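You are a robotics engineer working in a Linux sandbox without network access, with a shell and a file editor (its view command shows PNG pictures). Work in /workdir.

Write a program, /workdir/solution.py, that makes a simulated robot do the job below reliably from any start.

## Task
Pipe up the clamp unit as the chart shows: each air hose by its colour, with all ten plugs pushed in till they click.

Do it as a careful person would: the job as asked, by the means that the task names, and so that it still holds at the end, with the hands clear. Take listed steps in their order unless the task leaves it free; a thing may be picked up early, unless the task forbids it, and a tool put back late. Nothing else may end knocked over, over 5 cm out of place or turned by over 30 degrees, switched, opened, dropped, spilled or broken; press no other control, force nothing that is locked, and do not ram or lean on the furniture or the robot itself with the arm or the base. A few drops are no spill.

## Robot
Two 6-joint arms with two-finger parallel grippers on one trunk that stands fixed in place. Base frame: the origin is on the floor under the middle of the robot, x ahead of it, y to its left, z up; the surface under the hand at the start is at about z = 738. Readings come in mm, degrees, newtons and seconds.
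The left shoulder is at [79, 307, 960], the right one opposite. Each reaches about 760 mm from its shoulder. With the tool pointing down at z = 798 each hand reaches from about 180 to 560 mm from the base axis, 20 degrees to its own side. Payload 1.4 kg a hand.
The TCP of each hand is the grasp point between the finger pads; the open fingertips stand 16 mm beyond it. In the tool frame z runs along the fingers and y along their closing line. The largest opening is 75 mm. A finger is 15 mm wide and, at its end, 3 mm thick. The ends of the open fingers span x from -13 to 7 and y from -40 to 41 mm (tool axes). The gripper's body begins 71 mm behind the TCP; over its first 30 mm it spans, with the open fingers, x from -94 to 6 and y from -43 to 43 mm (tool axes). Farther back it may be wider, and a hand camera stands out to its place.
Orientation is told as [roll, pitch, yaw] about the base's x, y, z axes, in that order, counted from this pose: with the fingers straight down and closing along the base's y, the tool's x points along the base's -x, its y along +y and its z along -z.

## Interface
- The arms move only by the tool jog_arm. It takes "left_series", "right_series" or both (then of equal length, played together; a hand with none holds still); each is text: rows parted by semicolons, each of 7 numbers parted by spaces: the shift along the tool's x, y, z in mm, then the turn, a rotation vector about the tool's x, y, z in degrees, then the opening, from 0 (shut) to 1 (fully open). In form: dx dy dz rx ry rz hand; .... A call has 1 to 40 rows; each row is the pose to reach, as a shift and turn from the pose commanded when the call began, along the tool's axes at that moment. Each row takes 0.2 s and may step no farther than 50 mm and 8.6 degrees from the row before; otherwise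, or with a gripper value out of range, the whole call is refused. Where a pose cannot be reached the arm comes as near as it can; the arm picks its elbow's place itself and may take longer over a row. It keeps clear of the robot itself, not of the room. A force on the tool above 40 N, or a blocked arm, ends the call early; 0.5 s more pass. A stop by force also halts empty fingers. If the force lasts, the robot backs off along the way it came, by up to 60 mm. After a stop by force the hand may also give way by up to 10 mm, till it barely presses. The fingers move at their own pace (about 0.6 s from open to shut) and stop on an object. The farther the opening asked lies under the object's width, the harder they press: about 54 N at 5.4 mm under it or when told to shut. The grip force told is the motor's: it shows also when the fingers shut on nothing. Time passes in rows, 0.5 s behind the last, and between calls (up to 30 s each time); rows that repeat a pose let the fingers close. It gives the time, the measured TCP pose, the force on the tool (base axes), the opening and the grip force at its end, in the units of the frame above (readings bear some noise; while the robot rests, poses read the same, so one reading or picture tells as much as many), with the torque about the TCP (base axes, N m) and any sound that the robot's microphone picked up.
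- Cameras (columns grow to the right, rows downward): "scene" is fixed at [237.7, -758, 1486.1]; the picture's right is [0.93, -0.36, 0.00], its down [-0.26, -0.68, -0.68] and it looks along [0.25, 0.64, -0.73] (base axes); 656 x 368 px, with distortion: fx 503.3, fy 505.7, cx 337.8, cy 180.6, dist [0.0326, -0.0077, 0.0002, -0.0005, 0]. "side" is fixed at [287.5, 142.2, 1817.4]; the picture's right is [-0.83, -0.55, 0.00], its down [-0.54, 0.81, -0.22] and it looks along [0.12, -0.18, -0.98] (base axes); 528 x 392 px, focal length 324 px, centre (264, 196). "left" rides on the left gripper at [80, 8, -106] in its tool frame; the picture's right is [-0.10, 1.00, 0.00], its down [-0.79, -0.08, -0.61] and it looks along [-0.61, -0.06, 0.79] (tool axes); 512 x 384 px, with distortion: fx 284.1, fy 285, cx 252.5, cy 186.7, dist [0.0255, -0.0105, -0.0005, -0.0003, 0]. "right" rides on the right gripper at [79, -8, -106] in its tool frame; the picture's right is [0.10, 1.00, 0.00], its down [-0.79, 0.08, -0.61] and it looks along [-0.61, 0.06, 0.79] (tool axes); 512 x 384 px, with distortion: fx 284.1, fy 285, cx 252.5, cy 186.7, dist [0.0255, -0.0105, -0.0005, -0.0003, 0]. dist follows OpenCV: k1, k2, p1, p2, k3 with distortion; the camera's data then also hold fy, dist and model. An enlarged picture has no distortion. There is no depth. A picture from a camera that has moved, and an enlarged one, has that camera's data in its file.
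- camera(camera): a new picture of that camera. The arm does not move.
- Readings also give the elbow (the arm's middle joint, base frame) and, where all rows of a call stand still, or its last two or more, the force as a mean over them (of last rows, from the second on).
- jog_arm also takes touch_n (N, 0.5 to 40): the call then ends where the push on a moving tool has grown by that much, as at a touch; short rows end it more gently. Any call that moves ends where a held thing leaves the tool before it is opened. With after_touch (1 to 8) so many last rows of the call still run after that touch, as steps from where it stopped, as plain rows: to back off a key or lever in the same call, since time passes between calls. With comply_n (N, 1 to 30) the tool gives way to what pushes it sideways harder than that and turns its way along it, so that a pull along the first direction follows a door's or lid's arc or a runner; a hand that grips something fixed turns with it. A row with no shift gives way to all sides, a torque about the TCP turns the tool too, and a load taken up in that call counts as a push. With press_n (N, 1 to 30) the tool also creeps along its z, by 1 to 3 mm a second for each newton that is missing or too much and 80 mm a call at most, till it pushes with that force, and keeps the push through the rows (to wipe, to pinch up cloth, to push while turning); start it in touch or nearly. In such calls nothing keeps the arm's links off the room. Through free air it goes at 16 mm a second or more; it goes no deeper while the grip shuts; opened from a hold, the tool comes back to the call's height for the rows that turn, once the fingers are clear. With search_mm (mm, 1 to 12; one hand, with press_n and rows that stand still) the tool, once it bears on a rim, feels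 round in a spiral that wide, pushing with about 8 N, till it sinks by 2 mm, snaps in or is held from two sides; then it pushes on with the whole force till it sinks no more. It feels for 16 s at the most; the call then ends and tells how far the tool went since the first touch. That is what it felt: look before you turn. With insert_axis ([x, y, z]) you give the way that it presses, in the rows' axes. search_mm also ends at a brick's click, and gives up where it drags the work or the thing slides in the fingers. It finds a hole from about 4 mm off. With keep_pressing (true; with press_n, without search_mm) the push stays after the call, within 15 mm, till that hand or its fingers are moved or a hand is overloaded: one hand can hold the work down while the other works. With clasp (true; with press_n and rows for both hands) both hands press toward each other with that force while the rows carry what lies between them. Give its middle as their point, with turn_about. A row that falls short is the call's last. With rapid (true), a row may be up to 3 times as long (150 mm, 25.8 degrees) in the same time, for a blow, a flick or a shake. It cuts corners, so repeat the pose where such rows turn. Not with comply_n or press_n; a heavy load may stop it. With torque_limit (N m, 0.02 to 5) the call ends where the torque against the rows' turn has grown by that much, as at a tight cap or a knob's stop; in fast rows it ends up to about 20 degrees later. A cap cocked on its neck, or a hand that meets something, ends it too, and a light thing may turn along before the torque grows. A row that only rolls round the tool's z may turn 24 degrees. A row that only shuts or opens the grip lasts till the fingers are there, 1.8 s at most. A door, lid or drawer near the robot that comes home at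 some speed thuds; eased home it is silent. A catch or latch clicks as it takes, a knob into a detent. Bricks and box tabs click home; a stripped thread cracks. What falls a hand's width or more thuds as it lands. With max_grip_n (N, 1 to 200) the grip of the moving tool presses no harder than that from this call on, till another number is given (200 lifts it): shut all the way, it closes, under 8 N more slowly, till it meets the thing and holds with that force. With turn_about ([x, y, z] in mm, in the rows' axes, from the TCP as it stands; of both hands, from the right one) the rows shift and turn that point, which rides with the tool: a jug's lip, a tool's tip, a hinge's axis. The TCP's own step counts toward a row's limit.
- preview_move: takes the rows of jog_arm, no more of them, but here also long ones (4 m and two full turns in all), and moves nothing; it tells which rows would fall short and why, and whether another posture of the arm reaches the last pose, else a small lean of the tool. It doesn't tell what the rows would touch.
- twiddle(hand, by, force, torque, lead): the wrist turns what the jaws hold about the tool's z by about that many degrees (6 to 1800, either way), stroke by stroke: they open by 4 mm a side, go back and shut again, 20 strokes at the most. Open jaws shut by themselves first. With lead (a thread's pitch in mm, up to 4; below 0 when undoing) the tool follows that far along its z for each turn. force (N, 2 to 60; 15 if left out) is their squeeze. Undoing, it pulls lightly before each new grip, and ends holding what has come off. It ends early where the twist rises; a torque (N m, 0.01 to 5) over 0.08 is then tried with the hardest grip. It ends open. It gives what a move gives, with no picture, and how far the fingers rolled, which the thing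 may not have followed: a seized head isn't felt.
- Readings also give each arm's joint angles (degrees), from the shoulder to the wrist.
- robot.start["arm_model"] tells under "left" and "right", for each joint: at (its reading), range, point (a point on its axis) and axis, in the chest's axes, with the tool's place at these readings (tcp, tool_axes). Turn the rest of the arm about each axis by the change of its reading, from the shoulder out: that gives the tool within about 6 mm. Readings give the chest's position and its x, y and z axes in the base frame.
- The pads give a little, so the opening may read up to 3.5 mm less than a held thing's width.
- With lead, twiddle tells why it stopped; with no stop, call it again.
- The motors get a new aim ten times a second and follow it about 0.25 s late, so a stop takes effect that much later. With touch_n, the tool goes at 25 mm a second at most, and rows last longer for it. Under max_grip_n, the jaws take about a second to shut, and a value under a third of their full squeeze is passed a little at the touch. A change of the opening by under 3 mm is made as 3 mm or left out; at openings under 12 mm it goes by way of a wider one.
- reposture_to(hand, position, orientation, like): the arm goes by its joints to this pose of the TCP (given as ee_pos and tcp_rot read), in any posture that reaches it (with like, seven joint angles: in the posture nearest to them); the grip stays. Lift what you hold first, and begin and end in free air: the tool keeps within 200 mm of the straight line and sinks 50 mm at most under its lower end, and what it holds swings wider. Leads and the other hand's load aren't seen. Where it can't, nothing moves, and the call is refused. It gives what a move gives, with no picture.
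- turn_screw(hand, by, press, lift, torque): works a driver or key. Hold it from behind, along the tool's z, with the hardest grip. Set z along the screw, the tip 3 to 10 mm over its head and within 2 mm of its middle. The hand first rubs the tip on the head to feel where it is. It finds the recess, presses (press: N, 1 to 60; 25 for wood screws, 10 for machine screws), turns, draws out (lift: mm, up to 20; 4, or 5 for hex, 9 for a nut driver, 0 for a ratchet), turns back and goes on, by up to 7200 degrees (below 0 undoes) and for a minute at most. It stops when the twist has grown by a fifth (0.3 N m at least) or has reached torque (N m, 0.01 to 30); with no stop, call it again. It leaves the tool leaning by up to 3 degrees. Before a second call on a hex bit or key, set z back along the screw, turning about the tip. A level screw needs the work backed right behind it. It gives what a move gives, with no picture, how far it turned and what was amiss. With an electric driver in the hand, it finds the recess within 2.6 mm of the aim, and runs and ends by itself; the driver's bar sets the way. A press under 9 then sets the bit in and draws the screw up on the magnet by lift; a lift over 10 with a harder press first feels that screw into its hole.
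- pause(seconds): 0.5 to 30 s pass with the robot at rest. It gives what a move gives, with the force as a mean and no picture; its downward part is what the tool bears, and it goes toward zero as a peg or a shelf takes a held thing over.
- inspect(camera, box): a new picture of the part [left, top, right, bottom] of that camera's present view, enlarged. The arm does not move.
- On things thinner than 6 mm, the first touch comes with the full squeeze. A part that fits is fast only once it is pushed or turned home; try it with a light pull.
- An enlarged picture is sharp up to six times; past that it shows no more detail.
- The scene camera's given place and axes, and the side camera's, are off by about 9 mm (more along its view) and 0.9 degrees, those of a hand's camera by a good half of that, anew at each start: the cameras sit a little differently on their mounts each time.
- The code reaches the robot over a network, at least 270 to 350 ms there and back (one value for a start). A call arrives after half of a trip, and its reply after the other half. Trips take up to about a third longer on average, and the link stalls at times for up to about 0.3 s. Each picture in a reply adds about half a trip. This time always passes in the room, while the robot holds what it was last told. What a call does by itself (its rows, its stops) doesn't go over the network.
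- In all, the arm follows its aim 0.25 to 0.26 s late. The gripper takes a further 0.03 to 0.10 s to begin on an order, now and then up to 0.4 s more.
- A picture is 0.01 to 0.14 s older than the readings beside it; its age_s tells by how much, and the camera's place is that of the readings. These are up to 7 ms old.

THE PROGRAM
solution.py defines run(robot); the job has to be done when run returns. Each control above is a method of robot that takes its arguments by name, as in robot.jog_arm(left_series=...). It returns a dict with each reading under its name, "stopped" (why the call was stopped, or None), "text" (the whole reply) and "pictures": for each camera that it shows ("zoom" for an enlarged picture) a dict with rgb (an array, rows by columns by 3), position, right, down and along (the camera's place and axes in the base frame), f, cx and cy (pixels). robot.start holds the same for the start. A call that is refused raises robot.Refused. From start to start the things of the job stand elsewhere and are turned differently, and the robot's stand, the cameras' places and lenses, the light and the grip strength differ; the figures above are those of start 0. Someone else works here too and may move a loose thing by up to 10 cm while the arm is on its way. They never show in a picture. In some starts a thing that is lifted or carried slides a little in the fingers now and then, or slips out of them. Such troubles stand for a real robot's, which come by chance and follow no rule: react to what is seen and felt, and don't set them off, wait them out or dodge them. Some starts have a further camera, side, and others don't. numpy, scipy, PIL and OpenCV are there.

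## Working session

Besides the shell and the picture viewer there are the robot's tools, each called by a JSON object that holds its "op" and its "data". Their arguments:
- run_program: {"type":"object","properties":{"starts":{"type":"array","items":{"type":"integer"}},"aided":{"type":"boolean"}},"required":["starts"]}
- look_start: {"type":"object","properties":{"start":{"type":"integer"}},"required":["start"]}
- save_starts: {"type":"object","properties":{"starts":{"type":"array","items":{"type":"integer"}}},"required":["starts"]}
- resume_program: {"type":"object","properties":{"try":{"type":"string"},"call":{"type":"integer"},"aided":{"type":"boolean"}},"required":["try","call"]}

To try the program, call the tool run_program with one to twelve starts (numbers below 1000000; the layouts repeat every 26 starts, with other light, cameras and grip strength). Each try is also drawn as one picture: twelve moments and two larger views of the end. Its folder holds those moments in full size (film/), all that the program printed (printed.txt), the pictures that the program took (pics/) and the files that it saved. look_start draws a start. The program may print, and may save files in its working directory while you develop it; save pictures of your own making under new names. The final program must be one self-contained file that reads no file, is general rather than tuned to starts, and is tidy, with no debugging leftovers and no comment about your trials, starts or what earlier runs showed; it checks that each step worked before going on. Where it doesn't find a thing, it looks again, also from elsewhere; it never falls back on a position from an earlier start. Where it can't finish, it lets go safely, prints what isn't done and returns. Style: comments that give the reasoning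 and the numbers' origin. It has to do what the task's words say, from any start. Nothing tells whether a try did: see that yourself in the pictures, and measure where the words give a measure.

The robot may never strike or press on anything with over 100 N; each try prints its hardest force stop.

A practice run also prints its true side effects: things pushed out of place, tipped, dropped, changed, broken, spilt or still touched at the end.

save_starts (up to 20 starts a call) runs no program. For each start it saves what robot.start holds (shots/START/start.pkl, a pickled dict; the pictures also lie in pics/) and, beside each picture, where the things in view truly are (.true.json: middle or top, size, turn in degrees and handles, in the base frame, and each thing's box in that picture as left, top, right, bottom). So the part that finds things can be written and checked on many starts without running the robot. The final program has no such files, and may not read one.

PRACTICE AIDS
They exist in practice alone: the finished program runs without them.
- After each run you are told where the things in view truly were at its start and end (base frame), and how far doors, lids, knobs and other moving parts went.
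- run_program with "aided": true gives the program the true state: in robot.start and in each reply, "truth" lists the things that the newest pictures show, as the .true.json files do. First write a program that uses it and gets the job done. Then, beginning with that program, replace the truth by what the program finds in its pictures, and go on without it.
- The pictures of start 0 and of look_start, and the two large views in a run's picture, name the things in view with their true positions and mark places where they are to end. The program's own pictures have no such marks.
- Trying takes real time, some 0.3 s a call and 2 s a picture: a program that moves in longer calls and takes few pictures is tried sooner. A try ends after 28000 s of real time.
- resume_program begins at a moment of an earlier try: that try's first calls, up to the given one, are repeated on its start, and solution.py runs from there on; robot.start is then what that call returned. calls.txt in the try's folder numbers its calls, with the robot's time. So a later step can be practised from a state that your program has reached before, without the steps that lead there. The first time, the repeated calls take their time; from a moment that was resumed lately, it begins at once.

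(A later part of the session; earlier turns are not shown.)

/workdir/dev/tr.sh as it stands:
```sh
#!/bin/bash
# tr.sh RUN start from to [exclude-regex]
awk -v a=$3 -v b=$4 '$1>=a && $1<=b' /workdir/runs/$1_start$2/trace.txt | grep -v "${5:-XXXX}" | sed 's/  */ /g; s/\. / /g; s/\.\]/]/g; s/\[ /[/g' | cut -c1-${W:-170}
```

```bash
cd /workdir; cat src/g_plan.py
```

```text
# ---------------------------------------------------------------------------
# Ways to take a plug and to set it into a port.
# ---------------------------------------------------------------------------
SLANTS = (50, 54, 58, 62)       # between fingers and plug; at 58 the camera sees the plug square on
SKEWS = (0, 14, -14, 28, -28)   # with more, the hexagon would wedge between the pads by its corners
OPENING = 32.0                  # 7 mm to spare on each side of a plug
IMPOSSIBLE = 900.0              # a cost
GRIP_POINT = np.array([-3.0, 0, 11.5])              # where a plug's axis passes between the pads
FINGER_CORNERS = np.array([[-6, 0, 16.3], [7, 0, 16.3]])
GRIP_HEIGHT = 2.5               # on the plug; it keeps the fingertips 3.5 mm off the port when the plug is home
SPAN = 332.0                    # from plug to plug of a lying hose

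# Slants and grip heights that serve to shift a hose, though not to set its plug in. A plug holds
# the first bit of its hose off the table, and a slanting hand sees the plug from farther along.
HOSE_PINCHES = ((90, 35), (105, 35), (75, 35), (120, 35), (60, 47), (52, 58))
PLUG_PINCHES = ((90, 4), (105, 4), (75, 4), (64, 4))
BACK_PINCHES = ((-90, 4), (-108, 4), (-72, 4))      # with the hose on the camera's side


def ideal_hold(colour, slant, height=GRIP_HEIGHT):
    """A plug in the tool frame: across the fingers' ends, its nipple on the camera's side."""
    angle = np.radians(slant)
    axis = np.array([-np.sin(angle), 0, -np.cos(angle)])
    return Plug(colour, GRIP_POINT - height * axis, frame_round(axis, -UP))


def tool_for(held, p, axis, towards):
    """The tool pose that puts the held plug at p with this axis, the hand lying in the given direction."""
    R = frame_round(axis, towards) @ frame_round(held.axis, -UP).T
    return p - R @ held.p, R


def heading(degrees):
    return apply(about(2, np.radians(degrees)), [1.0, 0, 0])


SIDES = heading(np.arange(0, 360, 2.0))


def from_above(axes, roll):
    """Directions square to these axes, rolled about them out of the highest."""
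    return apply(turn(np.c_[roll] * axes), frame_round(axes, UP)[..., 0])


def way_out(R):
    """The direction in which open fingers leave a plug: back and up, but not sideways."""
    return unit(UP - R[..., 2, 1:2] * R[..., 1] - R[..., 2])


def lies_flat(plug):
    return abs(plug.axis[2]) < 0.15 and plug.p[2] < FLAT_RADIUS + 3


def grip_height(hold):
    return (GRIP_POINT - hold.p) @ hold.axis


def skew_cost(skew, axes):
    """Fingers that come askew turn the plug as they shut; a raised one then slips by up to 8 degrees of slant."""
    return (skew / 6) ** 2 + 2 * abs(skew) * (axes[..., 2] > 0.2)


def berth(hold):
    """How far round the plug the hand has to keep from the way that a begun hose takes to its other port.

    Nearer, the hose bends into the slot between the fingers and is drawn taut over the hand's body.
    Their back edges have a slant of 47 degrees; each degree more lets the hose clear them by three more."""
    return np.interp(angle_between(hold.axis, -UP), (50, 62), (88, 52))


def winding(obstacles, hold, now, then):
    """A cost for going from one pose to another, each given by the plug's place and axis and the hand's side.

    A hand that crosses the way of a begun hose winds it round itself. Nor can it go round by the side
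    that faces away from the shoulder: the wrist does not roll so far."""
    if not obstacles.anchor:                        # half a turn makes a hose that is begun afresh lean the other way
        return 80 * (now[1][..., 2] > 0.9) * (1 + np.sum(now[2] * then[2], -1))
    anchor = port_top(obstacles.anchor)
    middle = hold.axis[0] * (anchor - obstacles.arm.model.shoulder())
    hand, later = (bearing(apply(turn(unit(np.cross(axes, UP)) * angle_between(axes, UP)[..., None]), sides), middle)
                   for _, axes, sides in (now, then))
    angle = (hand - bearing(anchor - now[0], middle)) % 360 + later - hand - bearing(anchor - then[0], anchor - now[0])
    short = berth(hold) - np.minimum(angle, 360 - angle)
    return 1.5 * np.maximum(0, short) ** 2 + np.maximum(0, short + 25) ** 2 / 25


def onward(obstacles, hold, costs, port, places, axes, sides):
    """The cost of going on from each of these grasps. With a port to go to, costs holds one for each of the SIDES."""
    if port is None:
        return costs
    now = [each[..., None, :] for each in (places, axes, sides)]
    return (costs + winding(obstacles, hold, now, (port_top(port), UP, SIDES))).min(-1)


class Reach:
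    """The open hand set round each of many plugs, or round one from many sides. A skew adds to the arm's reach."""

    def __init__(self, obstacles, hold, places, axes, sides, skew):
        radius = CORNER_RADIUS if grip_height(hold) < NECK else HOSE_RADIUS
        self.opening = OPENING + 1.5 * (radius - CORNER_RADIUS) + 0.4 * abs(skew)
        R = tool_for(hold, places, apply(turn(skew * sides), axes), sides)[1]
        spots = places + grip_height(hold) * axes
        p = spots - R @ GRIP_POINT
        # A hand that leans sideways meets the table with its lower finger. That finger then
        # comes up to 4 mm nearer to the plug; beyond this the hand has to stop short.
        corners = np.vstack([FINGER_CORNERS + [0, side * (self.opening / 2 + 2.5), 0] for side in (-1, 1)])
        sunk, lean = np.maximum(0, 0.7 - p[:, 2] - (R[:, 2] @ corners.T).min(1)), R[:, 2, 1]
        aside = np.clip(sunk * lean / (lean ** 2 + 0.01), -4, 4)
        self.short = (sunk - aside * lean) / np.maximum(sides[:, 2], 0.1)
        p += aside[:, None] * R[..., 1] + self.short[:, None] * sides
        p[self.short > 3.5] = np.nan
        self.spots, self.grounded = apply(np.swapaxes(R, 1, 2), spots - p), sunk > 0
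        self.q, self.above = (obstacles.arm.model.joints(p + back * way_out(R), R) for back in (0, 40))
        self.cost = obstacles.unease(self.q, self.opening) + skew_cost(skew, axes) + aside ** 2 / 2 + 10 * self.short ** 2
        good = self.cost < IMPOSSIBLE
        between = np.array([(x, y, z) for x, z in ((4, 14), (-5, 14), (-16, 6), (-30, -6))
                            for y in np.linspace(-0.5, 0.5, 8) * self.opening])
        caught = ball_distance(p[good, None] + between @ np.swapaxes(R[good], 1, 2), obstacles.strangers)
        self.cost[good] += 0.5 * obstacles.unease(self.above[good], self.opening) + 30 * np.clip(2 - caught.min(1), 0, 6)
        self.cost[~good] = np.inf


class Grasp:
    """The best way for one arm to take a loose plug, in one of the given holds, each with its own cost."""

    def __init__(self, obstacles, plug, holds, port=None, near=None):
        self.arm, self.plug, self.holds, self.port, self.cost = obstacles.arm, plug, holds, port, np.inf
        self.colour, self.place = plug.colour, np.r_[plug.p[:2], FLAT_RADIUS] if lies_flat(plug) else plug.p
        self.axis = axis = unit(plug.axis * [1, 1, 0]) if lies_flat(plug) else plug.axis
        roll = np.arange(0, 360, 5.0)
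        sides = heading(roll) @ frame_round(axis, plug.R[:, 0]).T
        side_costs = (obstacles.bad_luck(self.place, sides) + 10 * (1 - sides[:, 2])
                      + 3 * np.sin(np.radians(6 * roll)) ** 2)          # the pads meet flats or corners squarely
        holds = [(hold, side_costs + onward(obstacles, hold, costs, port, self.place, axis, sides))
                 for hold, costs in holds]
        for skew, (hold, costs) in itertools.product(SKEWS, holds):
            if costs.min() + skew_cost(skew, axis) > min(self.cost, IMPOSSIBLE):
                continue
            reach = Reach(obstacles, hold, self.place, axis, sides, skew)
            cost = reach.cost + costs
            if near is not None:
                cost += 0.3 * np.nan_to_num(abs(reach.q - near).max(1))
            k = cost.argmin()
            if cost[k] < self.cost:
                self.cost, self.side, self.hold, self.opening = cost[k], sides[k], hold, reach.opening
                self.q, self.above, self.spot, self.grounded = reach.q[k], reach.above[k], reach.spots[k], reach.grounded[k]


def lanes(obstacles):
    """Places and axes for a plug whose hose is laid down afresh, with a cost for lying near other hoses."""
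    if obstacles.anchor:
        foot, outward = port_top(obstacles.anchor) * [1, 1, 0], heading(np.arange(-75, 76, 5.0))
        places, axes = foot + LANDING * outward + LANDED_HEIGHT * UP, unit(UP - outward)
        far = places
        line = np.concatenate([np.linspace(places + TIP * axes, places - TIP * axes, 4, axis=1),
                               np.linspace(30 * outward, 130 * outward, 20, axis=1) + foot + 160 * UP], 1)
    else:
        x, y, angle, end = grid(range(140, 320, 12), range(-310, 430, 24), range(-30, 31, 10), (-90, 90))
        places, axes = np.c_[x, y, np.full(len(x), FLAT_RADIUS)], heading(angle + end)
        far = places + SPAN * axes
        line = np.linspace(places + TIP * axes, far - TIP * axes, 26, axis=1)
    keep = np.all(abs(far[:, :2] - [228, 55]) < [92, 366], 1)   # between unit and chart, 40 mm from the table's edge
    crowded = (np.clip(22 - ball_distance(line[keep], obstacles.strangers), 0, 22) ** 2).sum(1) / 40
    return places[keep], axes[keep], crowded


def rolls_for(axes, most):
    """How far the hand may be rolled about plugs with these axes. A raised one can be held from the side."""
    most = 120 if axes[0, 2] > 0.1 else most
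    return np.linspace(-most, most, 2 * int(np.ceil(most / 15)) + 1)


def ease_of_taking(obstacles, holds, port, places, axes, costs):
    """Adds to each lane's cost that of taking the plug from there. Lanes that cannot be among the best are left out."""
    lane, roll = grid(range(len(costs)), rolls_for(axes, 10))
    totals, lane = np.full(len(costs), np.inf), lane.astype(int)
    places, axes = places[lane], axes[lane]
    sides = from_above(axes, roll)
    holds = holds if obstacles.anchor else holds[2:]            # a flatter hand would all but touch the table
    hold, later = min(((hold, onward(obstacles, hold, each, port, places, axes, sides)) for hold, each in holds),
                      key=lambda option: np.minimum(option[1], IMPOSSIBLE).mean())
    costs = costs[lane] + later + obstacles.bad_luck(places, sides)
    for skew in SKEWS:
        rows = costs + skew_cost(skew, axes[0]) < np.minimum(totals[lane], min(totals.min() + 60, IMPOSSIBLE))
        if rows.any():
            reach = Reach(obstacles, hold, places[rows], axes[rows], sides[rows], skew)
            # The plug will lie some 10 mm off, so the elbow should keep some reach in store.
            stretch = np.maximum(0, 55 - np.nan_to_num(reach.q[:, 2])) ** 2 / 20
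            np.minimum.at(totals, lane[rows], costs[rows] + reach.cost + stretch)
    return totals


def laying(obstacles, grasp, hold, places, axes, costs):
    """Cost and posture of the best way to lay a plug, which this grasp has taken, at one of these places."""
    options = []
    for roll in rolls_for(axes, 42):
        sides = from_above(axes, roll)
        q = obstacles.arm.model.joints(*tool_for(hold, places + (4 + min(abs(roll), 40) / 8) * UP, axes, sides))
        cost = (costs + obstacles.without_own().unease(q, OPENING) / 2 + obstacles.bad_luck(places, sides)
                + winding(obstacles, hold, (grasp.place, grasp.axis, grasp.side), (places, axes, sides))
                + min(abs(roll), 40) / 5 + np.nan_to_num(abs(q - grasp.q)[:, 5]) / 20)
        options.append((cost.min(), q[cost.argmin()]))
    return min(options, key=lambda option: option[0])


class Shift:
    """The best way for one arm to take a hose at this plug by one of the pinches, and to lay it in one of the lanes."""

    def __init__(self, obstacles, plug, pinches, targets):
        holds = [(ideal_hold(plug.colour, slant, height), abs(abs(slant) - 90) / 3 + max(0, height - 35))
                 for slant, height in pinches]
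        self.arm, self.colour, self.targets = obstacles.arm, plug.colour, targets
        self.grasp = Grasp(obstacles, plug, holds)
        self.cost = self.grasp.cost
        if self.cost < IMPOSSIBLE:
            self.cost += laying(obstacles, self.grasp, self.grasp.hold, *targets)[0]


class Rake:
    """The best way for one arm to draw a far hose nearer, with its shut fingertips set down behind it."""

    def __init__(self, obstacles, colour, curve, other_curves):
        self.arm, self.colour, self.cost = obstacles.arm, colour, np.inf
        for k in range(2, len(curve) - 2, 3):
            across = unit(np.cross(UP, curve[k + 2] - curve[k - 2]))
            way = unit(-np.sign(across[0]) * across - [1, 0, 0])
            start = curve[k] * [1, 1, 0] - 16 * way
            length = min((start[0] - 165) / -way[0], 220)               # nearer, the ports would be in the hand's way
            if length < 40 or curve[k, 2] > 25:
                continue
            steps = np.arange(0, length, 4)
            met = steps[ball_distance(start + np.outer(steps, way), as_balls(other_curves, 0)) < 12]
            if len(met) and met[0] > 70:                                # stop short of the next hose if that helps
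                length, met = met[0] - 25, []
            stroke = start + np.outer(np.linspace(0, length, 8), way)
            q = self.postures(obstacles, np.vstack([start + 35 * UP + 10 * way, stroke, stroke[-1] + 45 * UP]))
            if q is None:
                continue
            cost = (obstacles.unease(q, 0.0).mean() / 2 + (k - len(curve) // 2) ** 2 / 8 + 150 * (len(met) > 0)
                    + 1500 / length + obstacles.bad_luck(start, way))
            if cost < self.cost:
                self.cost, self.place, self.side, self.q = cost, start, way, q

    def postures(self, obstacles, places):
        """For each place of the fingertips the steepest hand that reaches it, its flat side towards the hose."""
        model = self.arm.model
        out = unit((places - model.shoulder()) * [1, 1, 0])[:, None]
        pitch = np.radians(np.arange(0, 58, 0.25))[:, None]
        options = []
        for flip in (1, -1):
            R = frame_round(np.sin(pitch) * out - np.cos(pitch) * UP, flip * np.cross(UP, out))
            q = model.joints(places[:, None] + 4.4 * UP - 13 * R[..., 2], R)
            merit = np.where(in_range(q, 4), np.minimum(q[..., 2], 45) - 10 * pitch[:, 0], -np.inf)
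            if np.isfinite(merit.max(1)).all():
                options.append(q[np.arange(len(q)), merit.argmax(1)])
        return min(options, key=lambda q: obstacles.unease(q, 0.0).sum(), default=None)


class Restart:
    """Giving up a begun hose whose free end is not to be had: its plug will be pulled out and set in afresh."""

    def __init__(self, colour):
        self.colour, self.cost = colour, 0


def push_lead(arm, q, point, force):
    """How far the command has to lead the joints for this point of the tool to push with this force."""
    return levers(arm.sign, q, point) @ (arm.model.axes @ force) / 1000 / STIFFNESS


def bear_down(arm, q, held, force, askance=0.0):
    """The lead that pushes the held plug down, and by the share askance away from the robot.

    The command then lies far beyond the hand, and the robot has to accept that pose, too: so its room is told."""
    lead = push_lead(arm, q, held.at(COLLAR), force * (askance * arm.model.axes[0] - UP))
    lead += arm.lead(np.clip(lead, -1, 1))
    return lead, np.min([self_clearance(arm, q + share * lead, 17.0) for share in (0.4, 0.7, 1)], 0)


def overreach(arm, q, command):
    """Over 1 where the robot, after half a second, takes the arm for blocked: at 195 mm or 27 degrees of lead."""
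    shift = forward(arm.sign, command)[0] - forward(arm.sign, q)[0]
    return np.maximum(norm(shift) / 195, abs(command - q).max(-1) / 27)


def setting(obstacles, held, port):
    """The cost of setting this plug into the port with the hand on each of the SIDES."""
    arm = obstacles.arm
    p, R = tool_for(held, seated_plug(held.colour, port).p, UP, SIDES)
    q = arm.model.joints(p, R)
    cost = obstacles.unease(q, OPENING) + 0.3 * obstacles.unease(arm.model.joints(p + 40 * UP, R), OPENING)
    valid = cost < IMPOSSIBLE
    q = q[valid]
    lead, room = bear_down(arm, q, held, 28)        # a plug takes up to 25 N
    cost[valid] += (100 * np.maximum(0, 6 - bear_down(arm, q, held, 28, 0.2)[1]) + 2 * np.maximum(0, 10 - room)
                    + 100 * np.maximum(0, overreach(arm, q, q + lead) - 1) ** 2)
    return np.where(cost < IMPOSSIBLE, cost + obstacles.bad_luck(port_top(port), SIDES), np.inf)


def hanging_end(axes):
    """From a held plug with this axis to the tip of the one that hangs from it, as a weighted elastic rod bends."""
    return 110 * unit(axes * [1, 1, 0]) - (200 + 1.07 * angle_between(axes, UP))[..., None] * UP


def lifting(held, places, axes):
    """A cost for tool poses that take the weight off the hose's free end."""
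    return np.maximum(0, 100 + (places + axes @ held.p + hanging_end(axes @ held.axis))[..., 2]) ** 2 / 300


def leaning(obstacles, held, spot, outward, later):
    """A posture, not far from the later one, in which the hose leans outward and would hang down to about this spot."""
    rng = np.random.default_rng(0)
    tilt, way, roll, spread = rng.uniform((15, 0, -105, 0), (90, 360, 105, 60), (40000, 4)).T
    axes, miss = turn(tilt[:, None] * heading(way + 90)) @ UP, spread[:, None] * rng.normal(size=(len(way), 3))
    q = obstacles.arm.model.joints(*tool_for(held, spot + miss - hanging_end(axes), axes, from_above(axes, roll)))
    cost = ((angle_between(heading(way), outward) / 12) ** 2 + norm(miss) / 2 + 0.3 * abs(q - later).max(1)
            + np.maximum(0, min(0, 130 - spot[0]) - miss[:, 0]) + np.maximum(0, 40 - tilt))
    best = np.argsort(np.where(in_range(q, 5), cost, np.inf))[:1500]
    cost = np.nan_to_num(cost[best]) + obstacles.unease(q[best], OPENING)
    return q[best[cost.argmin()]] if cost.min() < IMPOSSIBLE else later
```

```bash
cd /workdir; cat src/f_world.py
```

```text
# ---------------------------------------------------------------------------
# What stands in the way, and paths round it.
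# ---------------------------------------------------------------------------
# Boxes in the unit's frame, as lowest and highest corner.
FIXTURES = np.array([
    [[-95, -405, -300], [700, 1500, 0]],            # the tables
    [[-50, -295, 0], [118, 295, PLATE_TOP]],
    [[-40, -146, 0], [20, 146, BLOCK_TOP]],         # manifold and its coils
    [[54, -58, 0], [108, 58, BLOCK_TOP]],           # regulator
    [[42, 118, 0], [95, 280, BLOCK_TOP]],           # clamp cylinder
    [[42, -280, 0], [95, -118, BLOCK_TOP]],         # feed cylinder
    [[-900, -1200, -300], [700, -590, 110]],        # the lathe to the right: bed
    [[300, -1200, -300], [900, -490, 420]],         # and headstock
    [[55, 475, 0], [300, 900, 55]],                 # parts on the table to the left
    [[300, 560, 0], [700, 1100, 300]],              # and their chart
], float)
CHART_FOOT, CHART_NORMAL, CHART_HALF_WIDTH, CHART_HEIGHT = 345.0, unit([-0.83, 0, 0.56]), 225.0, 265.0
# The robot's own deck and trunk, in the base frame.
OWN_BODY = np.array([[[-300, -427, 792], [150, 427, 851]], [[-300, -100, 792], [-15, 100, 1600]]], float)
BODY_GAP = 14.0                                     # the robot refuses to come nearer to itself
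LANDING, LANDED_HEIGHT = 225.0, 21.0                # where the free end of a begun hose rests, from its port


def hand_balls(opening):
    """Balls (x, y, z, radius) that fill the hand, in the tool frame; carved from pictures of it.

    A finger is a triangular plate, whose long back edge runs beside the hose of a held plug."""
    balls = [(-44, 0, -115, 30), (-74, 0, -104, 17), (-82, 0, -80, 12), (-6, 0, -80, 12),
             (5, 0, -123, 8), (25, 0, -123, 8), (45, 0, -123, 8), (63, 0, -123, 8)]     # with the camera's stalk
    for side in (-1, 1):
        balls += [(x, side * (opening / 2 + r - 1.5), z, r) for x, z, r in (
            (-3, -30, 10), (2, -5, 6.5), (4, 13, 3), (-3.5, 13, 3), (-12.5, 6, 3.5), (-22, -2.5, 5),
            (-32, -13, 6.5), (-43, -24.5, 8), (-56, -36.5, 10), (-71, -49, 11.5), (-83, -60, 13))]
        balls += [(x, side * 31, z, 12) for x, z in ((-6, -62), (-44, -62), (-6, -82), (-82, -80))]
    return np.array(balls, float)


def box_distance(points, boxes):
    outside = np.maximum(boxes[..., 0, :] - points, points - boxes[..., 1, :])
    return norm(np.maximum(outside, 0)) + np.minimum(outside.max(-1), 0)


def ball_distance(points, balls):
    """From each point to the nearest of the balls."""
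    if len(balls) == 0:
        return np.full(points.shape[:-1], 1e3)
    flat, centres = points.reshape(-1, 3).astype(np.float32), balls[:, :3].astype(np.float32)
    squares = (flat ** 2).sum(1)[:, None] - 2 * flat @ centres.T + (centres ** 2).sum(1)
    return (np.sqrt(np.maximum(squares, 0)) - balls[:, 3].astype(np.float32)).min(1).reshape(points.shape[:-1])


def as_balls(points, radius):
    points = np.reshape(points, (-1, 3))
    return np.c_[points, np.full(len(points), radius)]


def arm_balls(arm, q, opening):
    """Centres (base frame) and radii of balls that fill the arm from the elbow on."""
    p, R, points, axes = forward(arm.sign, q)
    elbow, wrist, knuckle = (points[..., i, :] for i in (2, 3, 4))
    camera = arm.model.camera_place - 13 * arm.model.camera_axes[:, 2]
    hand = np.vstack([hand_balls(opening), [*camera, 17]])
    links = [(knuckle, 36), (knuckle - 58 * arm.sign * axes[..., 4, :], 40), (wrist, 48), (elbow, 55)]
    links += [(wrist + k * (elbow - wrist), 45) for k in (0.25, 0.5, 0.75)]
    centres = np.concatenate([p[..., None, :] + hand[:, :3] @ np.swapaxes(R, -1, -2),
                              np.stack([centre for centre, _ in links], -2)], -2)
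    return centres, np.r_[hand[:, 3], [radius for _, radius in links]]


def self_clearance(arm, q, opening=30.0):
    """How far a commanded posture is from those that the robot refuses, in mm; 3 mm count as a degree."""
    centres, radii = arm_balls(arm, q, opening)
    post = np.hypot(centres[..., 0] - BASE_AXIS[0], abs(centres[..., 1]) + BASE_AXIS[1]) - 45
    post = np.maximum(post, centres[..., 2] - 1010)
    body = (np.minimum(box_distance(centres[..., None, :], OWN_BODY).min(-1), post) - radii).min(-1) - BODY_GAP
    return np.minimum(body, 3 * np.minimum(q - JOINT_LOW, JOINT_HIGH - q).min(-1))


def fixture_distance(points):
    chart = np.maximum((points - [CHART_FOOT, 0, 0]) @ CHART_NORMAL,
                       np.maximum(abs(points[..., 1]) - CHART_HALF_WIDTH, points[..., 2] - CHART_HEIGHT))
    boxes = box_distance(points.astype(np.float32)[..., None, :], FIXTURES.astype(np.float32)).min(-1)
    return np.minimum(boxes, chart)


class Obstacles:
    """The surroundings of one arm. Hard things must be kept clear of; soft ones (hoses) should be."""

    def __init__(self, arm, other, hard, arches, strangers, own, anchor, setbacks):
        self.arm, self.setbacks = arm, setbacks
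        self.anchor = anchor                        # the port in which the hose in hand already sits, or None
        centres, radii = arm_balls(other, other.q, FULL_OPENING)
        upper_arm = np.linspace(*forward(other.sign, other.q)[2][1:3], 4)
        self.hard = np.vstack([as_balls([port_top(name) - 9 * UP for name in PORTS], 11),
                               as_balls(KNOB - 14 * UP, 18),
                               np.c_[arm.model.to_unit(centres), radii + 30][radii > 8],
                               as_balls(arm.model.to_unit(np.vstack([upper_arm, centres[radii < 5]])), 60), *hard])
        self.arches = as_balls(arches, HOSE_RADIUS)                     # finished hoses, in which the hand could catch
        self.strangers = np.vstack([np.zeros((0, 4)), *strangers])      # the hoses other than the one in hand
        self.soft = np.vstack([self.strangers, *own])

    def without_own(self):
        """The same, once the hose in hand has been lifted away."""
        then = copy.copy(self)
        then.soft = self.strangers
        return then

    def balls(self, q, opening, load=None):
        """Centres and radii of the arm's balls in each posture. load holds further ones in the tool frame."""
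        model = self.arm.model
        centres, radii = arm_balls(self.arm, q + model.joint_error(q), opening)
        if load is None:
            return model.to_unit(centres), radii
        p, R = model.tool(q)
        carried = p[..., None, :] + load[:, :3] @ np.swapaxes(R, -1, -2)
        return np.concatenate([model.to_unit(centres), carried], -2), np.r_[radii, load[:, 3]]

    def ball_gaps(self, centres, radii):
        """From each ball to the hard things, to the soft ones and to the arches."""
        hard = np.minimum(fixture_distance(centres), ball_distance(centres, self.hard))
        return np.array([hard, ball_distance(centres, self.soft), ball_distance(centres, self.arches)]) - radii

    def gaps(self, q, opening, load=None):
        return self.ball_gaps(*self.balls(q, opening, load)).min(-1)

    def unease(self, q, opening):
        """A cost for working in each posture: from tight room, a hidden plug and joints near their stops."""
        cost = np.full(len(q), np.inf)
        valid = in_range(q, 2.5)
        q = q[valid]
        centres, radii = self.balls(q, opening, as_balls(np.linspace(self.arm.model.camera_place, 0, 9)[1:-1], 0))
        gaps, solid = self.ball_gaps(centres, radii), radii > 0
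        hard, soft, arches = gaps[..., solid]
        in_sight = gaps[..., ~solid].min((0, 2))
        firmness = np.interp((centres[..., 2] - radii)[:, solid], (20, 80), (15, 3))    # a hose in the air gives way
        bulk = np.interp(radii[solid], (5, 12), (0.1, 1))               # the fingertips are steered by eye
        own = self_clearance(self.arm, q, opening)
        cost[valid] = ((np.maximum(0, 10 - hard) ** 2 @ bulk) / 8 + 1e3 * np.maximum(0, -hard.min(1))
                       + np.clip(3 - soft, 0, 20).sum(1) + (firmness * np.clip(-soft, 0, 30)).max(1)
                       + np.minimum(0, arches.min(1)) ** 2 + 3 * np.clip(7 - in_sight, 0, 12)
                       + (np.maximum(0, 12 - np.minimum(q - JOINT_LOW, JOINT_HIGH - q)) ** 2).sum(1) / 5
                       + np.maximum(0, 25 - own) ** 2 / 20 + 1e3 * np.maximum(0, 5 - own))
        return cost

    def nearly(self, p, R, extra_cost=None):
        """An easy posture in free air that comes near this pose."""
        noise = np.random.default_rng(0).normal(size=(1200, 6)) * np.linspace(0, 3, 1200)[:, None]
        places, axes = p + 30 * noise[:, :3], turn(10 * noise[:, 3:]) @ R
        q = self.arm.model.joints(places, axes)
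        cost = self.unease(q, OPENING) + 5 * norm(noise) ** 2
        if extra_cost is not None:
            cost += extra_cost(places, axes)
        if cost.min() > IMPOSSIBLE:
            raise Trouble("no room for the %s arm to lift the hose" % self.arm.side)
        return q[cost.argmin()]

    def bad_luck(self, places, sides):
        """A cost for coming at places from these sides, if that has gone wrong before."""
        return sum((norm(where - places) < 25) * (20 + 40 * np.exp(-(angle_between(sides, side) / 20) ** 2))
                   for arm, where, side in self.setbacks if arm is self.arm)

    def step_out(self, opening):
        """A posture 40 mm on, on the straight way that best leads the hand out from among the hoses, and that way."""
        rng = np.random.default_rng(len(self.setbacks))
        p, R = self.arm.pose()
        ways, turns = unit(rng.normal(size=(400, 3)) + UP), rng.normal(size=(400, 3)) / 12
        lengths = np.array([8, 16, 28, 40, 55, 70, 90])[:, None, None]
        q = self.arm.model.joints(p + lengths * ways, turn(lengths * turns) @ R)
        cost = self.unease(q.reshape(-1, 6), opening).reshape(len(lengths), -1)
        cost = (cost[:4].sum(0) + np.minimum(cost[4:], 300).sum(0) / 2 + 60 * norm(turns) - 30 * ways[:, 2]
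                + 8 * self.bad_luck(p, ways))
        return (q[3, cost.argmin()], ways[cost.argmin()]) if np.isfinite(cost.min()) else (None, None)

    def path(self, start, goal, opening, load=None, extra_cost=None):
        """Joint waypoints from start to goal, the straight way bent at two places as needed."""
        arm, rng = self.arm, np.random.default_rng(len(self.setbacks))
        p, R = arm.model.tool(np.linspace(start, goal, 4))
        blend = np.stack([np.interp(1.5 - 1.5 * np.cos(np.linspace(0, np.pi, 34)), range(4), row) for row in np.eye(4)], 1)

        def judge(bends):
            corners = np.concatenate([np.broadcast_to(start, (len(bends), 1, 6)), bends,
                                      np.broadcast_to(goal, (len(bends), 1, 6))], 1)
            q = blend @ corners
            hard, soft, arches = self.gaps(q, opening, load)
            own = self_clearance(arm, q, opening)
            places, axes = arm.model.tool(q)
            steps = norm(np.diff(places, axis=1)) + 1.5 * abs(np.diff(q, axis=1)).max(-1)
            # Friction takes the hand up to 20 mm off its path, so that much room is wanted.
            crowding = (np.maximum(0, 28 - hard) ** 2 / 25 + np.maximum(0, 22 - soft) ** 2 / 60
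                        + np.maximum(0, 12 - arches) ** 2 / 5 + np.maximum(0, 18 - own) ** 2 / 20)
            if extra_cost is not None:
                crowding = crowding + extra_cost(places, axes)
            cost = (steps * (1 + (crowding[:, 1:] + crowding[:, :-1]) / 2)).sum(1)
            breach = sum(np.maximum(0, min(least, gap[0, [0, -1]].min() - leeway) - gap.min(1))
                         for gap, least, leeway in ((hard, 8, 1), (arches, -2, 4), (own, 4, 1)))
            return cost + 1e4 * (breach > 0) + 1e3 * breach, breach, cost / steps.sum(1).clip(1)

        straight = np.linspace(start, goal, 4)[1:3]
        _, breach, excess = judge(straight[None])
        if breach[0] == 0 and excess[0] < 1.2:
            return [goal]
        seeds = [straight] + [arm.model.joints(p[pair] + lift * UP, R[pair])
                              for lift in (0, 40, 90, 150) for pair in ([1, 2], [0, 3], [0, 2], [1, 3])]
        bends = np.array([seed for seed in seeds if np.isfinite(seed).all()])
        for scatter in (14, 10, 7, 5, 3):
            best = bends[np.argsort(judge(bends)[0])[:5]]
            noise = rng.normal(size=(9, *best.shape)) * 0.6 + rng.normal(size=(9, len(best), 1, 6)) * 0.8
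            bends = np.concatenate([best, *(best + scatter * noise * [0.6, 0.7, 0.9, 1.3, 1.3, 1.3])])
        cost, breach, _ = judge(bends)
        if breach[cost.argmin()] > 0:
            raise Trouble("no free way for the %s arm" % arm.side)
        return [*bends[cost.argmin()], goal]


def in_range(q, margin):
    return np.all((q > JOINT_LOW + margin) & (q < JOINT_HIGH - margin), -1)


def viewpoints(obstacles, target, distances):
    """Free postures with the target in the part of the picture above the fingers, and their sight lines."""
    model = obstacles.arm.model
    roll, pitch, yaw, distance = grid(range(-45, 46, 15), range(-60, 46, 15), range(-180, 180, 20), distances)
    R = Rotation.from_euler("xyz", np.c_[roll, pitch, yaw], degrees=True).as_matrix() @ TOOL_DOWN
    sight = R @ model.camera_axes @ unit([0, -0.35, 1])
    q = model.joints(target - distance[:, None] * sight - R @ model.camera_place, R)
    keep = in_range(q, 5) & (sight[:, 2] < -0.3)
    q, sight = q[keep], sight[keep]
    hard, soft, _ = obstacles.gaps(q, 10.0)
    keep = (hard > 30) & (soft > 15) & (self_clearance(obstacles.arm, q) > 14)
    return q[keep], sight[keep]


def count_marks(arm, q):
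    """How many of the unit's marks the hand camera would see well from each posture."""
    marks = np.array([centre for centre, _ in LABELS] + [port_top(name) for name in PORTS])
    p, R = arm.model.camera(q)
    sight = unit(marks - p[:, None])
    local = sight @ R
    right, down = np.moveaxis(local[..., :2] / np.maximum(local[..., 2:], 0.01), -1, 0)
    clear_of_hand = down < np.minimum(0.3, 1.3 * abs(right) - 0.25)
    return np.sum((abs(right) < 0.78) & (down > -0.55) & clear_of_hand & (sight[..., 2] < -0.55), 1)


def hose_curve(a, b):
    """Points along the hose between two plugs: a Bezier curve of the hose's length."""
    t = np.linspace(0, 1, 41)[:, None]
    handle = np.linspace(10, 300, 30)[:, None, None]
    curves = (a.at(HOSE_END) * (1 + 2 * t) * (1 - t) ** 2 + b.at(HOSE_END) * (3 - 2 * t) * t ** 2
              + 3 * handle * t * (1 - t) * (a.axis * (1 - t) + b.axis * t))
    curves[..., 2] = np.maximum(curves[..., 2], HOSE_RADIUS)
    return curves[abs(norm(np.diff(curves, axis=1)).sum(1) - HOSE_LENGTH).argmin()]


def trace_hose(view, colour, curve):
    """Shift the points of a guessed curve sideways onto the smoothest line of the hose's colour."""
    offsets = np.arange(-60, 61, 2.0)
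    points = curve[:, None] + offsets[:, None] * unit(np.cross(UP, np.gradient(curve, axis=0)))[:, None]
    pixels = view.project(points)
    gain = lookup(blur(tint(view, colour), 1), pixels) * view.shows(pixels) - abs(offsets) / 600
    bends = (offsets[:, None] - offsets) ** 2 / 80
    total, links = -offsets ** 2 / 20, []
    for row in gain[1:]:
        links.append((total - bends).argmax(1))
        total = (total - bends).max(1) + row
    chosen = [(total - offsets ** 2 / 20).argmax()]
    for link in links[::-1]:
        chosen.append(link[chosen[-1]])
    return points[np.arange(len(curve)), chosen[::-1]]


def lies_under(view, colour, hose, other):
    """Whether a hose loses its colour where the other crosses it. Each is given by its two plugs and its curve."""
    def middle_line(a, b, curve, start):
        corners = np.vstack([a.at(np.linspace(start, HOSE_END, 6)), curve, b.at(np.linspace(HOSE_END, start, 6))])
        return view.project(np.linspace(corners[:-1], corners[1:], 8).reshape(-1, 3))

    line, across = middle_line(*hose, BODY + 3), middle_line(*other, TIP)
    crossing = line[norm(line[:, None] - across).min(1) < 2 * view.f / norm(hose[0].p - view.p)]
    return len(crossing) > 0 and np.percentile(lookup(tint(view, colour), crossing), 30) < 0.5


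def plug_balls(plug):
    return np.c_[plug.at(np.array([-21, -6, 1, 8, 20])), [4, 9, 9, 9, 5]]


def port_of(plug):
    """The port in which this plug stands, home or not, or None."""
    return next((port for port in CHART[plug.colour]
                 if plug.axis[2] > 0.9 and norm(plug.at(TIP + 4) - port_top(port)) < 13), None)


def seated_plug(colour, port):
    return Plug(colour, port_top(port) - COLLAR * UP, np.eye(3), 1.0)


def landed_plug(colour, port, place):
    """The free end of a hose that sits in this port. It stands on its tip, a degree flatter for each mm farther off."""
    outward = (place - port_top(port)) * [1, 1, 0]
    tilt = np.radians(np.clip(45 + norm(outward) - LANDING, 25, 58))
    return Plug(colour, np.r_[place[:2], LANDED_HEIGHT], frame_round(UP - np.tan(tilt) * unit(outward), UP))
```

```bash
cd /workdir; cat src/e_arm.py; cd dev; W=190 ./tr.sh 038 407 760 840 "creep\|press\|hold #\| port \["
```

```text
# ---------------------------------------------------------------------------
# An arm: its calibration and its motion.
# ---------------------------------------------------------------------------
class Trouble(Exception):
    """A step did not work out; the caller looks again and tries another way."""


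class Caught(Trouble):
    """The hand is held fast or has run into something: it had better let go than try again."""


class Calibration:
    """Ties an arm's joint readings and its camera to the unit's frame.

    The spreads and the droop below come from one common fit to many such calibrations."""

    # What is fitted, each with its spread: the unit's place and turn, the joints' zeros,
    # and the camera's shift and turn on its mount.
    SPREAD = np.r_[300, 300, 15, 0.3, 0.25, 60, 0.01, 0.2, 0.25, 2.2, 1.4, 1.8, 4.5, 4.5, 4.5, 0.3, 0.4, 0.1]
    MIDDLE, LEAN = np.array([350.0, 0, 738]), turn([0, 1, 0])      # the table, as the readings have it
    DROOP_PER_TORQUE = np.array([0, 0.035, 0.025, 0.05, 0.25, 0])
    SLACK = np.array([0, 0.32, 0.06, 0.29, 0.08, 0])               # taken up by the arm's weight
    PLAY = np.array([0.19, 0.09, 0.12, 0.28, 0.3, 0.21])           # left to chance at each stop

    def __init__(self, sign, camera_place, camera_axes):
        self.sign, self.nominal = sign, (camera_place, camera_axes)
        self.sightings = []
        self.use(np.zeros(len(self.SPREAD)))

    def use(self, x):
        self.x = x
        self.origin, self.axes = self.MIDDLE + x[:3], self.LEAN @ turn([*x[3:5], 0]) @ turn(x[5] * UP)
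        self.camera_place = self.nominal[0] + x[12:15]
        self.camera_axes = turn(x[15:18]) @ self.nominal[1]

    def place_unit(self, in_base, in_unit):
        """Set the unit's place roughly from one view that is posed in both frames."""
        axes = in_base.R @ in_unit.R.T
        sight = axes @ -in_unit.p
        origin = in_base.p + sight * (self.MIDDLE[2] - in_base.p[2]) / sight[2]
        self.use(np.r_[origin - self.MIDDLE, 0, 0, np.degrees(np.arctan2(axes[1, 0], axes[0, 0])), self.x[6:]])

    def joint_error(self, q):
        torque = gravity_torque(self.sign, q)
        return self.x[6:12] + self.DROOP_PER_TORQUE * torque + self.SLACK * np.tanh(torque / 0.2)

    def to_unit(self, points):
        return (points - self.origin) @ self.axes

    def shoulder(self):
        return self.to_unit(BASE_AXIS * [1, self.sign, 1])

    def tool(self, q):
        p, R, _, _ = forward(self.sign, q + self.joint_error(q))
        return self.to_unit(p), self.axes.T @ R

    def camera(self, q):
        p, R = self.tool(q)
        return p + R @ self.camera_place, R @ self.camera_axes

    def joints(self, p, R):
        """The readings at which the tool truly has this pose."""
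        q = inverse(self.sign, p @ self.axes.T + self.origin, self.axes @ R)
        return q - self.joint_error(q - self.x[6:12])

    def add(self, q, view, points, pixels):
        """Take in that these points of the unit were seen at these pixels, and fit anew."""
        # A mark is found to 0.15 pixels; the play of the joints moves all marks of a view together.
        nudged = np.array([view.moved(*self.camera(q + nudge)).project(points).ravel()
                           for nudge in [np.zeros(6), *np.diag(self.PLAY)]])
        play = nudged[1:] - nudged[0]
        weight = np.linalg.inv(np.linalg.cholesky(0.15 ** 2 * np.eye(pixels.size) + play.T @ play))
        self.sightings.append((q, view, points, pixels, weight))
        self.fit()
        errors = [norm(miss).mean() for miss in self.misses()]
        if len(errors) > 4 and max(errors) > 8:     # play accounts for 4 pixels at most: the marks were mixed up
            del self.sightings[int(np.argmax(errors))]
            self.fit()

    def misses(self):
        cameras = self.camera(np.array([sighting[0] for sighting in self.sightings]))
        return [view.moved(p, R).project(marks) - seen
                for (_, view, marks, seen, _), p, R in zip(self.sightings, *cameras)]

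    def fit(self):
        def residual(x):
            self.use(x)
            weighted = [sighting[-1] @ miss.ravel() for sighting, miss in zip(self.sightings, self.misses())]
            return np.concatenate([*weighted, x / self.SPREAD])

        x = least_squares(residual, self.x, x_scale=self.SPREAD, max_nfev=10).x
        self.use(least_squares(residual, x, x_scale=self.SPREAD, loss="soft_l1", f_scale=2.5, max_nfev=15).x)


# Measured on the arms: a joint's torque in N m for each degree that the command leads it, the
# leads at which friction lets it turn backwards and forwards, and how exactly it then stops.
STIFFNESS = np.radians([80, 80, 80, 10, 10, 10])
LEADS = np.array([[-0.3, -1.65, -1.1, -0.95, -0.8, -0.7], [0.3, 1.2, 0.65, 1.05, 0.95, 0.7]])
SCATTER = np.array([0.1, 0.2, 0.25, 0.2, 0.15, 0.15])
RUN_UP = 0.8                                        # a joint that breaks loose jumps by about half of this
FULL_OPENING = 75.0


class Arm:
    """Drives one arm by joint angles and keeps track of the pose last commanded."""

    def __init__(self, robot, side, sounds):
        self.robot, self.side, self.sounds = robot, side, sounds
        self.sign = 1 if side == "right" else -1
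        self.read(robot.start)
        self.camera = Camera(robot, side)
        p, R = forward(self.sign, self.q)[:2]
        self.model = Calibration(self.sign, (self.camera.p - p) @ R, R.T @ self.camera.R)
        self.opening = min(self.width, FULL_OPENING)
        self.leads = LEADS.copy()
        self.resync()

    def read(self, reply):
        # The third joint angle is a dummy. The others are rounded, which the TCP's place makes up for.
        told = np.delete(np.array(reply[self.side + "_joint angles"], float), 2)
        rest = reply[self.side + "_ee_pos"] - forward(self.sign, told)[0]
        self.q = told + np.degrees(rest @ np.linalg.pinv(levers(self.sign, told, np.zeros(3)), 0.1))
        self.width = reply[self.side + "_grip_width"]
        self.force = np.array(reply[self.side + "_wrist_force"], float)
        self.sounds.update(sound for sound in ("snap", "pop") if sound in str(reply.get("heard")))

    def resync(self):
        """Rows count from the commanded pose, which is never told: so command the present one."""
        self.command = self.q.copy()
        p, R = forward(self.sign, self.command)[:2]
        angles = Rotation.from_matrix(R @ TOOL_DOWN).as_euler("xyz", degrees=True)
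        try:
            self.read(self.robot.reposture_to(hand=self.side, position=p.tolist(), orientation=angles.tolist(),
                                              like=np.insert(self.command, 2, 0).tolist()))
        except self.robot.Refused:
            pass                                    # then the measured pose is the best guess

    def pose(self):
        return self.model.tool(self.q)

    def series(self, commands):
        p0, R0 = forward(self.sign, self.command)[:2]
        p, R = forward(self.sign, np.array(commands))[:2]
        rows = np.c_[(p - p0) @ R0, turn_vector(R0.T @ R), np.full(len(p), self.opening / FULL_OPENING)]
        return {self.side + "_series": "; ".join(" ".join("%.3f" % value for value in row) for row in rows)}

    def play(self, commands, **options):
        """Send one row for each set of joint angles. False if the robot cut them short."""
        for first in range(0, len(commands), 40):
            part = commands[first:first + 40]
            try:
                reply = self.robot.jog_arm(**self.series(part), **options)
            except self.robot.Refused:
                return False
            self.read(reply)
            self.command = part[-1]
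            if reply["stopped"] or "out of reach" in reply["text"]:
                self.resync()
                return False
        return True

    def spaced(self, waypoints, pace=1.0):
        """Rows through the waypoints, each within the 50 mm and 8.6 degrees that a row may take."""
        rows, last = [], self.command
        for q in waypoints:
            p, R = forward(self.sign, np.linspace(last, q, 11))[:2]
            steps = max(norm(np.diff(p, axis=0)).max() / 45,
                        norm(turn_vector(R[1:] @ R[:-1].transpose(0, 2, 1))).max() / 8)
            rows += list(np.linspace(last, q, int(10 * steps / pace) + 2)[1:])
            last = q
        return rows

    def lead(self, way=0.0):
        """The leads that turn the joints this way (-1 or 1), or leave them to their friction (0)."""
        return self.leads.mean(0) + way * (self.leads[1] - self.leads[0]) / 2

    def move(self, waypoints, pace=1.0):
        """Go through joint waypoints, and wait three rows for the joints to come to rest."""
        commands, last = [], self.q
        for q in waypoints:
            lead = self.lead(0.9 * np.clip((q - last) / 0.3, -1, 1))
            commands += [last + 0.05 * (q - last) + lead, q + lead]
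            last = q
        return self.play(self.spaced(commands, pace) + 3 * commands[-1:])

    def creep(self, turns, free=True):
        """Turn some joints by a little. One that has less than RUN_UP to go first backs off upwards."""
        downwards = np.where(levers(self.sign, self.q, np.zeros(3))[:, 2] > 1, -1, 1)
        short = (abs(turns) < RUN_UP) & (turns != 0)
        way = np.where(short, downwards, np.sign(turns))
        goal = self.q + turns
        start = np.where(short, goal - way * RUN_UP, self.q)
        back = 2 * [start + self.lead(-way * short)]
        forth = list(np.linspace(start, goal, 4) + self.lead(way))
        if self.play(self.spaced(back + forth) + 3 * forth[-1:]) and free:
            self.leads += 0.4 * np.clip(goal - self.q, -0.5, 0.5) * [way < 0, way > 0]
            self.leads = np.clip(self.leads, LEADS - 0.6, LEADS + 0.6)

    def sweeps(self, point):
        """For a degree of each joint: the shift of this point of the tool, then its turn, in the unit's frame."""
        axes = forward(self.sign, self.q)[3]
        return np.c_[np.radians(levers(self.sign, self.q, point)) @ self.model.axes, axes @ self.model.axes]

    def steer(self, point, change, gauges):
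        """Shift and turn the tool about a point of it, using those few joints that will leave the least error.

        Each row of gauges is a direction of change divided by the error that can be borne in it."""
        effect, wanted = self.sweeps(point) @ gauges.T, gauges @ change
        options = []
        for used in itertools.product((0, 1), repeat=6):
            part = effect * np.c_[list(used)]
            turns = np.linalg.solve(part @ part.T + 0.01 * np.eye(6), part @ wanted) * used
            error = np.sum((turns @ part - wanted) ** 2) + np.sum((SCATTER[:, None] * part) ** 2) + 0.01 * turns @ turns
            options.append((error, turns))
        self.creep(min(options[1:], key=lambda option: option[0])[1])

    def grip(self, opening, lead=0.0, **options):
        self.opening = opening
        return self.play(self.spaced(5 * [self.q + lead + self.lead(np.clip(4 * lead, -1, 1))]), **options)

    def photo(self, target=None, span=None):
        self.camera.p, self.camera.R = self.model.camera(self.q)
        return self.camera.photo(target, span)


762 1490 survey black []
763 1490 choose cost 344/8 op 23 [-2.9 0.2 11.7] [12 71 41 58 78 -43] [178 130 8] sl 105 h 35 {}
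763 1490 ## shifting the green hose with the left arm
765 1500 move go<approach<handle 1 l [11 67 39 64 77 -43] [179 108 56] err [1.4 2.6 -2.4]
766 1500 look #417 p[180.5 131.9 8.4] tilt 90 az 88 s0.87 in tool [-37 -1.7 -26.9]
767 1504 move approach<handle<step 1 l [12 68 42 59 78 -43] [182 102 41] err [2 -2.5 7 ]
769 1504 look #419 p[178.3 130.8 7.8] tilt 90 az 88 s0.86 in tool [-23.3 5.1 -31.8]
771 1507 look #420 p[178.6 130.1 8.6] tilt 90 az 88 s0.82 in tool [1.1 -3.2 -26.8]
773 1511 look #421 p[179 130.6 8.7] tilt 90 az 88 s0.85 in tool [0.3 3.4 -33.7]
775 1517 move raise_hose<handle<step 1 l [13 65 35 67 77 -41] [174 96 97] err [0.7 -2.4 1 ]
776 1522 move raise_hose<handle<step 2 l [12 48 36 61 64 -24] [153 54 260] err [-0.5 0.9 -5.6]
777 1522 lay p[139.9 290 11.8] tilt 90 az 100 s0.00
778 1529 move go<lay_down<put_down 3 l [4 35 44 80 69 -39] [153 185 294] err [-0.6 -0.4 -1.3]
779 1536 move lay_down<put_down<handle 3 l [0 38 103 29 78 -42] [146 260 25] err [0.9 -1.4 2.8]
782 1541 move let_go<handle<step 1 l [-0 31 102 37 78 -43] [143 269 70] err [-1.5 0.4 1 ]
783 1545 move go<park<work 1 l [25 -52 122 80 89 -0] [-121 412 286] err [-1.7 1.8 4.1]
794 1545 survey green ['p[135 287.7 8.5] tilt 90 az 102 s0.89', 'p[202.4 -26.8 8.4] tilt 91 az -82 s0.82']
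795 1545 choose cost 98/98 op 0 [10 71 46 43 87 86] [210 34 0] None {}
795 1545 ## drawing the green hose nearer with the left arm
797 1567 move go<fetch<step 3 l [11 66 46 48 86 86] [193 34 56] err [-4.1 -2.5 4.1]
798 1570 move fetch<step<work 1 l [10 70 47 43 87 86] [204 40 15] err [2.3 -4.9 11.5]
799 1577 move fetch<step<work 8 l [13 66 45 54 87 86] [164 36 55] err [1.2 2.8 -6.9]
800 1580 move withdraw<park<work 1 l [9 66 44 54 86 86] [189 53 58] err [-7 0.9 -14.8]
801 1583 move withdraw<park<work 1 l [10 61 53 52 88 85] [178 69 58] err [-4.8 8.2 -37.9]
802 1586 move withdraw<park<work 1 l [8 62 52 53 89 81] [184 85 55] err [-13.7 -7.2 -29.3]
803 1590 ## !call 803 jog_arm {'stopped': 'stopped in row 5 (left hand): the force on the tool passed its limit at 40 N (the readings are from after the stop); the commanded pose is now the 
804 1591 move go<park<work 3 l [9 53 70 42 94 79] [176 109 49] err [295.5 -301.4 -232.4]
804 1591 ## the left arm was stopped on its way
805 1595 ## !call 805 jog_arm {'stopped': 'stopped in row 8 (left hand): the force on the tool passed its limit at 44 N (the readings are from after the stop); the commanded pose is now the 
806 1596 move go<park<work 3 l [8 44 89 26 96 90] [177 122 50] err [296.7 -288 -232 ]
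806 1596 ## the left arm was stopped on its way
807 1600 ## !call 807 jog_arm {'stopped': 'stopped in row 9 (left hand): the force on the tool passed its limit at 40 N (the readings are from after the stop); the commanded pose is now the 
808 1601 move go<park<work 3 l [11 38 92 27 110 95] [182 140 82] err [301.8 -270 -200.1]
808 1601 ## the left arm was stopped on its way
809 1606 ## !call 809 jog_arm {'stopped': 'stopped in row 8 (left hand): the force on the tool passed its limit at 40 N (the readings are from after the stop); the commanded pose is now the 
810 1607 move go<park<work 3 l [13 36 91 33 115 95] [175 146 98] err [295.3 -264.2 -183.6]
810 1607 ## the left arm was stopped on its way
811 1610 move withdraw<park<work 1 l [15 36 87 37 121 98] [182 142 120] err [-4 6.4 -15 ]
812 1613 ## !call 812 jog_arm {'stopped': 'stopped in row 7 (left hand): the force on the tool passed its limit at 40 N (the readings are from after the stop); the commanded pose is now the 
813 1614 move go<park<work 3 l [15 37 87 38 120 94] [176 147 112] err [295.8 -263.2 -169.9]
813 1614 ## the left arm was stopped on its way
814 1617 move withdraw<park<work 1 l [16 38 82 43 126 97] [184 143 133] err [-2.6 6.3 -15.6]
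815 1621 ## !call 815 jog_arm {'stopped': 'stopped in row 8 (left hand): the force on the tool passed its limit at 40 N (the readings are from after the stop); the commanded pose is now the 
816 1622 move go<park<work 3 l [15 40 79 50 125 99] [177 157 122] err [297 -252.5 -159.7]
816 1622 ## the left arm was stopped on its way
817 1626 ## !call 817 jog_arm {'stopped': 'stopped in row 7 (left hand): the force on the tool passed its limit at 47 N (the readings are from after the stop); the commanded pose is now the 
818 1627 move go<park<work 3 l [13 35 93 34 117 97] [176 159 100] err [295.4 -251.4 -182.2]
818 1627 ## the left arm was stopped on its way
819 1630 move withdraw<park<work 1 l [14 41 78 46 117 100] [183 133 114] err [-6.4 2.3 -10.5]
820 1634 ## !call 820 jog_arm {'stopped': 'stopped in row 7 (left hand): the force on the tool passed its limit at 40 N (the readings are from after the stop); the commanded pose is now the 
821 1635 move go<park<work 3 l [15 40 79 44 121 90] [180 142 118] err [299.5 -267.9 -163.4]
821 1635 ## the left arm was stopped on its way
822 1638 move withdraw<park<work 1 l [14 43 72 50 121 90] [190 136 125] err [-9.1 -3.5 -28.1]
823 1642 ## !call 823 jog_arm {'stopped': 'stopped in row 9 (left hand): the force on the tool passed its limit at 40 N (the readings are from after the stop); the commanded pose is now the 
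824 1643 move go<park<work 3 l [11 38 90 43 104 108] [145 161 73] err [264.8 -249.1 -208.8]
824 1643 ## the left arm was stopped on its way
825 1646 move withdraw<park<work 1 l [11 44 78 53 103 106] [154 152 82] err [-14.4 1.6 -21.9]
826 1650 ## !call 826 jog_arm {'stopped': 'stopped in row 8 (left hand): the force on the tool passed its limit at 40 N (the readings are from after the stop); the commanded pose is now the 
827 1651 move go<park<work 3 l [14 40 81 49 115 99] [162 155 101] err [281.9 -254.5 -180.3]
827 1651 ## the left arm was stopped on its way
828 1654 move withdraw<park<work 1 l [15 44 70 58 118 101] [171 142 117] err [0.6 6 -18.3]
829 1657 ## !call 829 jog_arm {'stopped': 'stopped in row 7 (left hand): the force on the tool passed its limit at 40 N (the readings are from after the stop); the commanded pose is now the 
830 1658 move go<park<work 3 l [15 44 71 56 121 94] [171 146 118] err [291.3 -263.5 -163.4]
830 1658 ## the left arm was stopped on its way
831 1661 move withdraw<park<work 1 l [17 45 65 63 123 98] [167 138 133] err [6.5 6.6 -21.1]
832 1669 ## !call 832 jog_arm {'heard': 'pop'}
832 1669 move go<park<work 3 l [23 -52 121 80 88 -2] [-120 413 287] err [-0.6 2.8 5.6]
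833 1669 seat black False [([-0.4, 0.1, 1.2], np.float64(0.77)), ([-0.4, 0.1, 1.2], np.float64(0.76)), ([-0.4, 0.1, 1.2], np.float64(0.76))]
834 1669 seat black False [([2.7, -2.3, 7.5], np.float64(0.32)), ([2.7, -2.3, 7.5], np.float64(0.34)), ([2.9, -2.5, 6.8], np.float64(0.34))]
835 1669 seat red False [([-0.1, 0.1, 0.1], np.float64(0.65)), ([-0.0, 0.1, 0.1], np.float64(0.65)), ([-0.0, 0.1, 0.1], np.float64(0.65))]
836 1669 seat red False [([-0.4, 0.2, -0.1], np.float64(0.74)), ([-0.4, 0.2, -0.1], np.float64(0.74)), ([-0.4, 0.2, -0.1], np.float64(0.74))]
837 1669 seat blue False [([-0.3, 0.0, 0.0], np.float64(0.76)), ([-0.3, 0.0, 0.0], np.float64(0.76)), ([-0.3, 0.0, 0.0], np.float64(0.76))]
838 1669 seat blue False [([-0.3, 0.1, 0.4], np.float64(0.82)), ([-0.3, 0.1, 0.4], np.float64(0.82)), ([-0.3, 0.1, 0.4], np.float64(0.82))]
839 1669 seat yellow False [([-0.5, 0.1, -0.3], np.float64(0.73)), ([-0.5, 0.1, -0.3], np.float64(0.73)), ([-0.5, 0.1, -0.3], np.float64(0.73))]
840 1669 seat yellow False [([-0.2, -0.2, 0.5], np.float64(0.77)), ([-0.2, -0.2, 0.5], np.float64(0.77)), ([-0.2, -0.2, 0.5], np.float64(0.77))]
```

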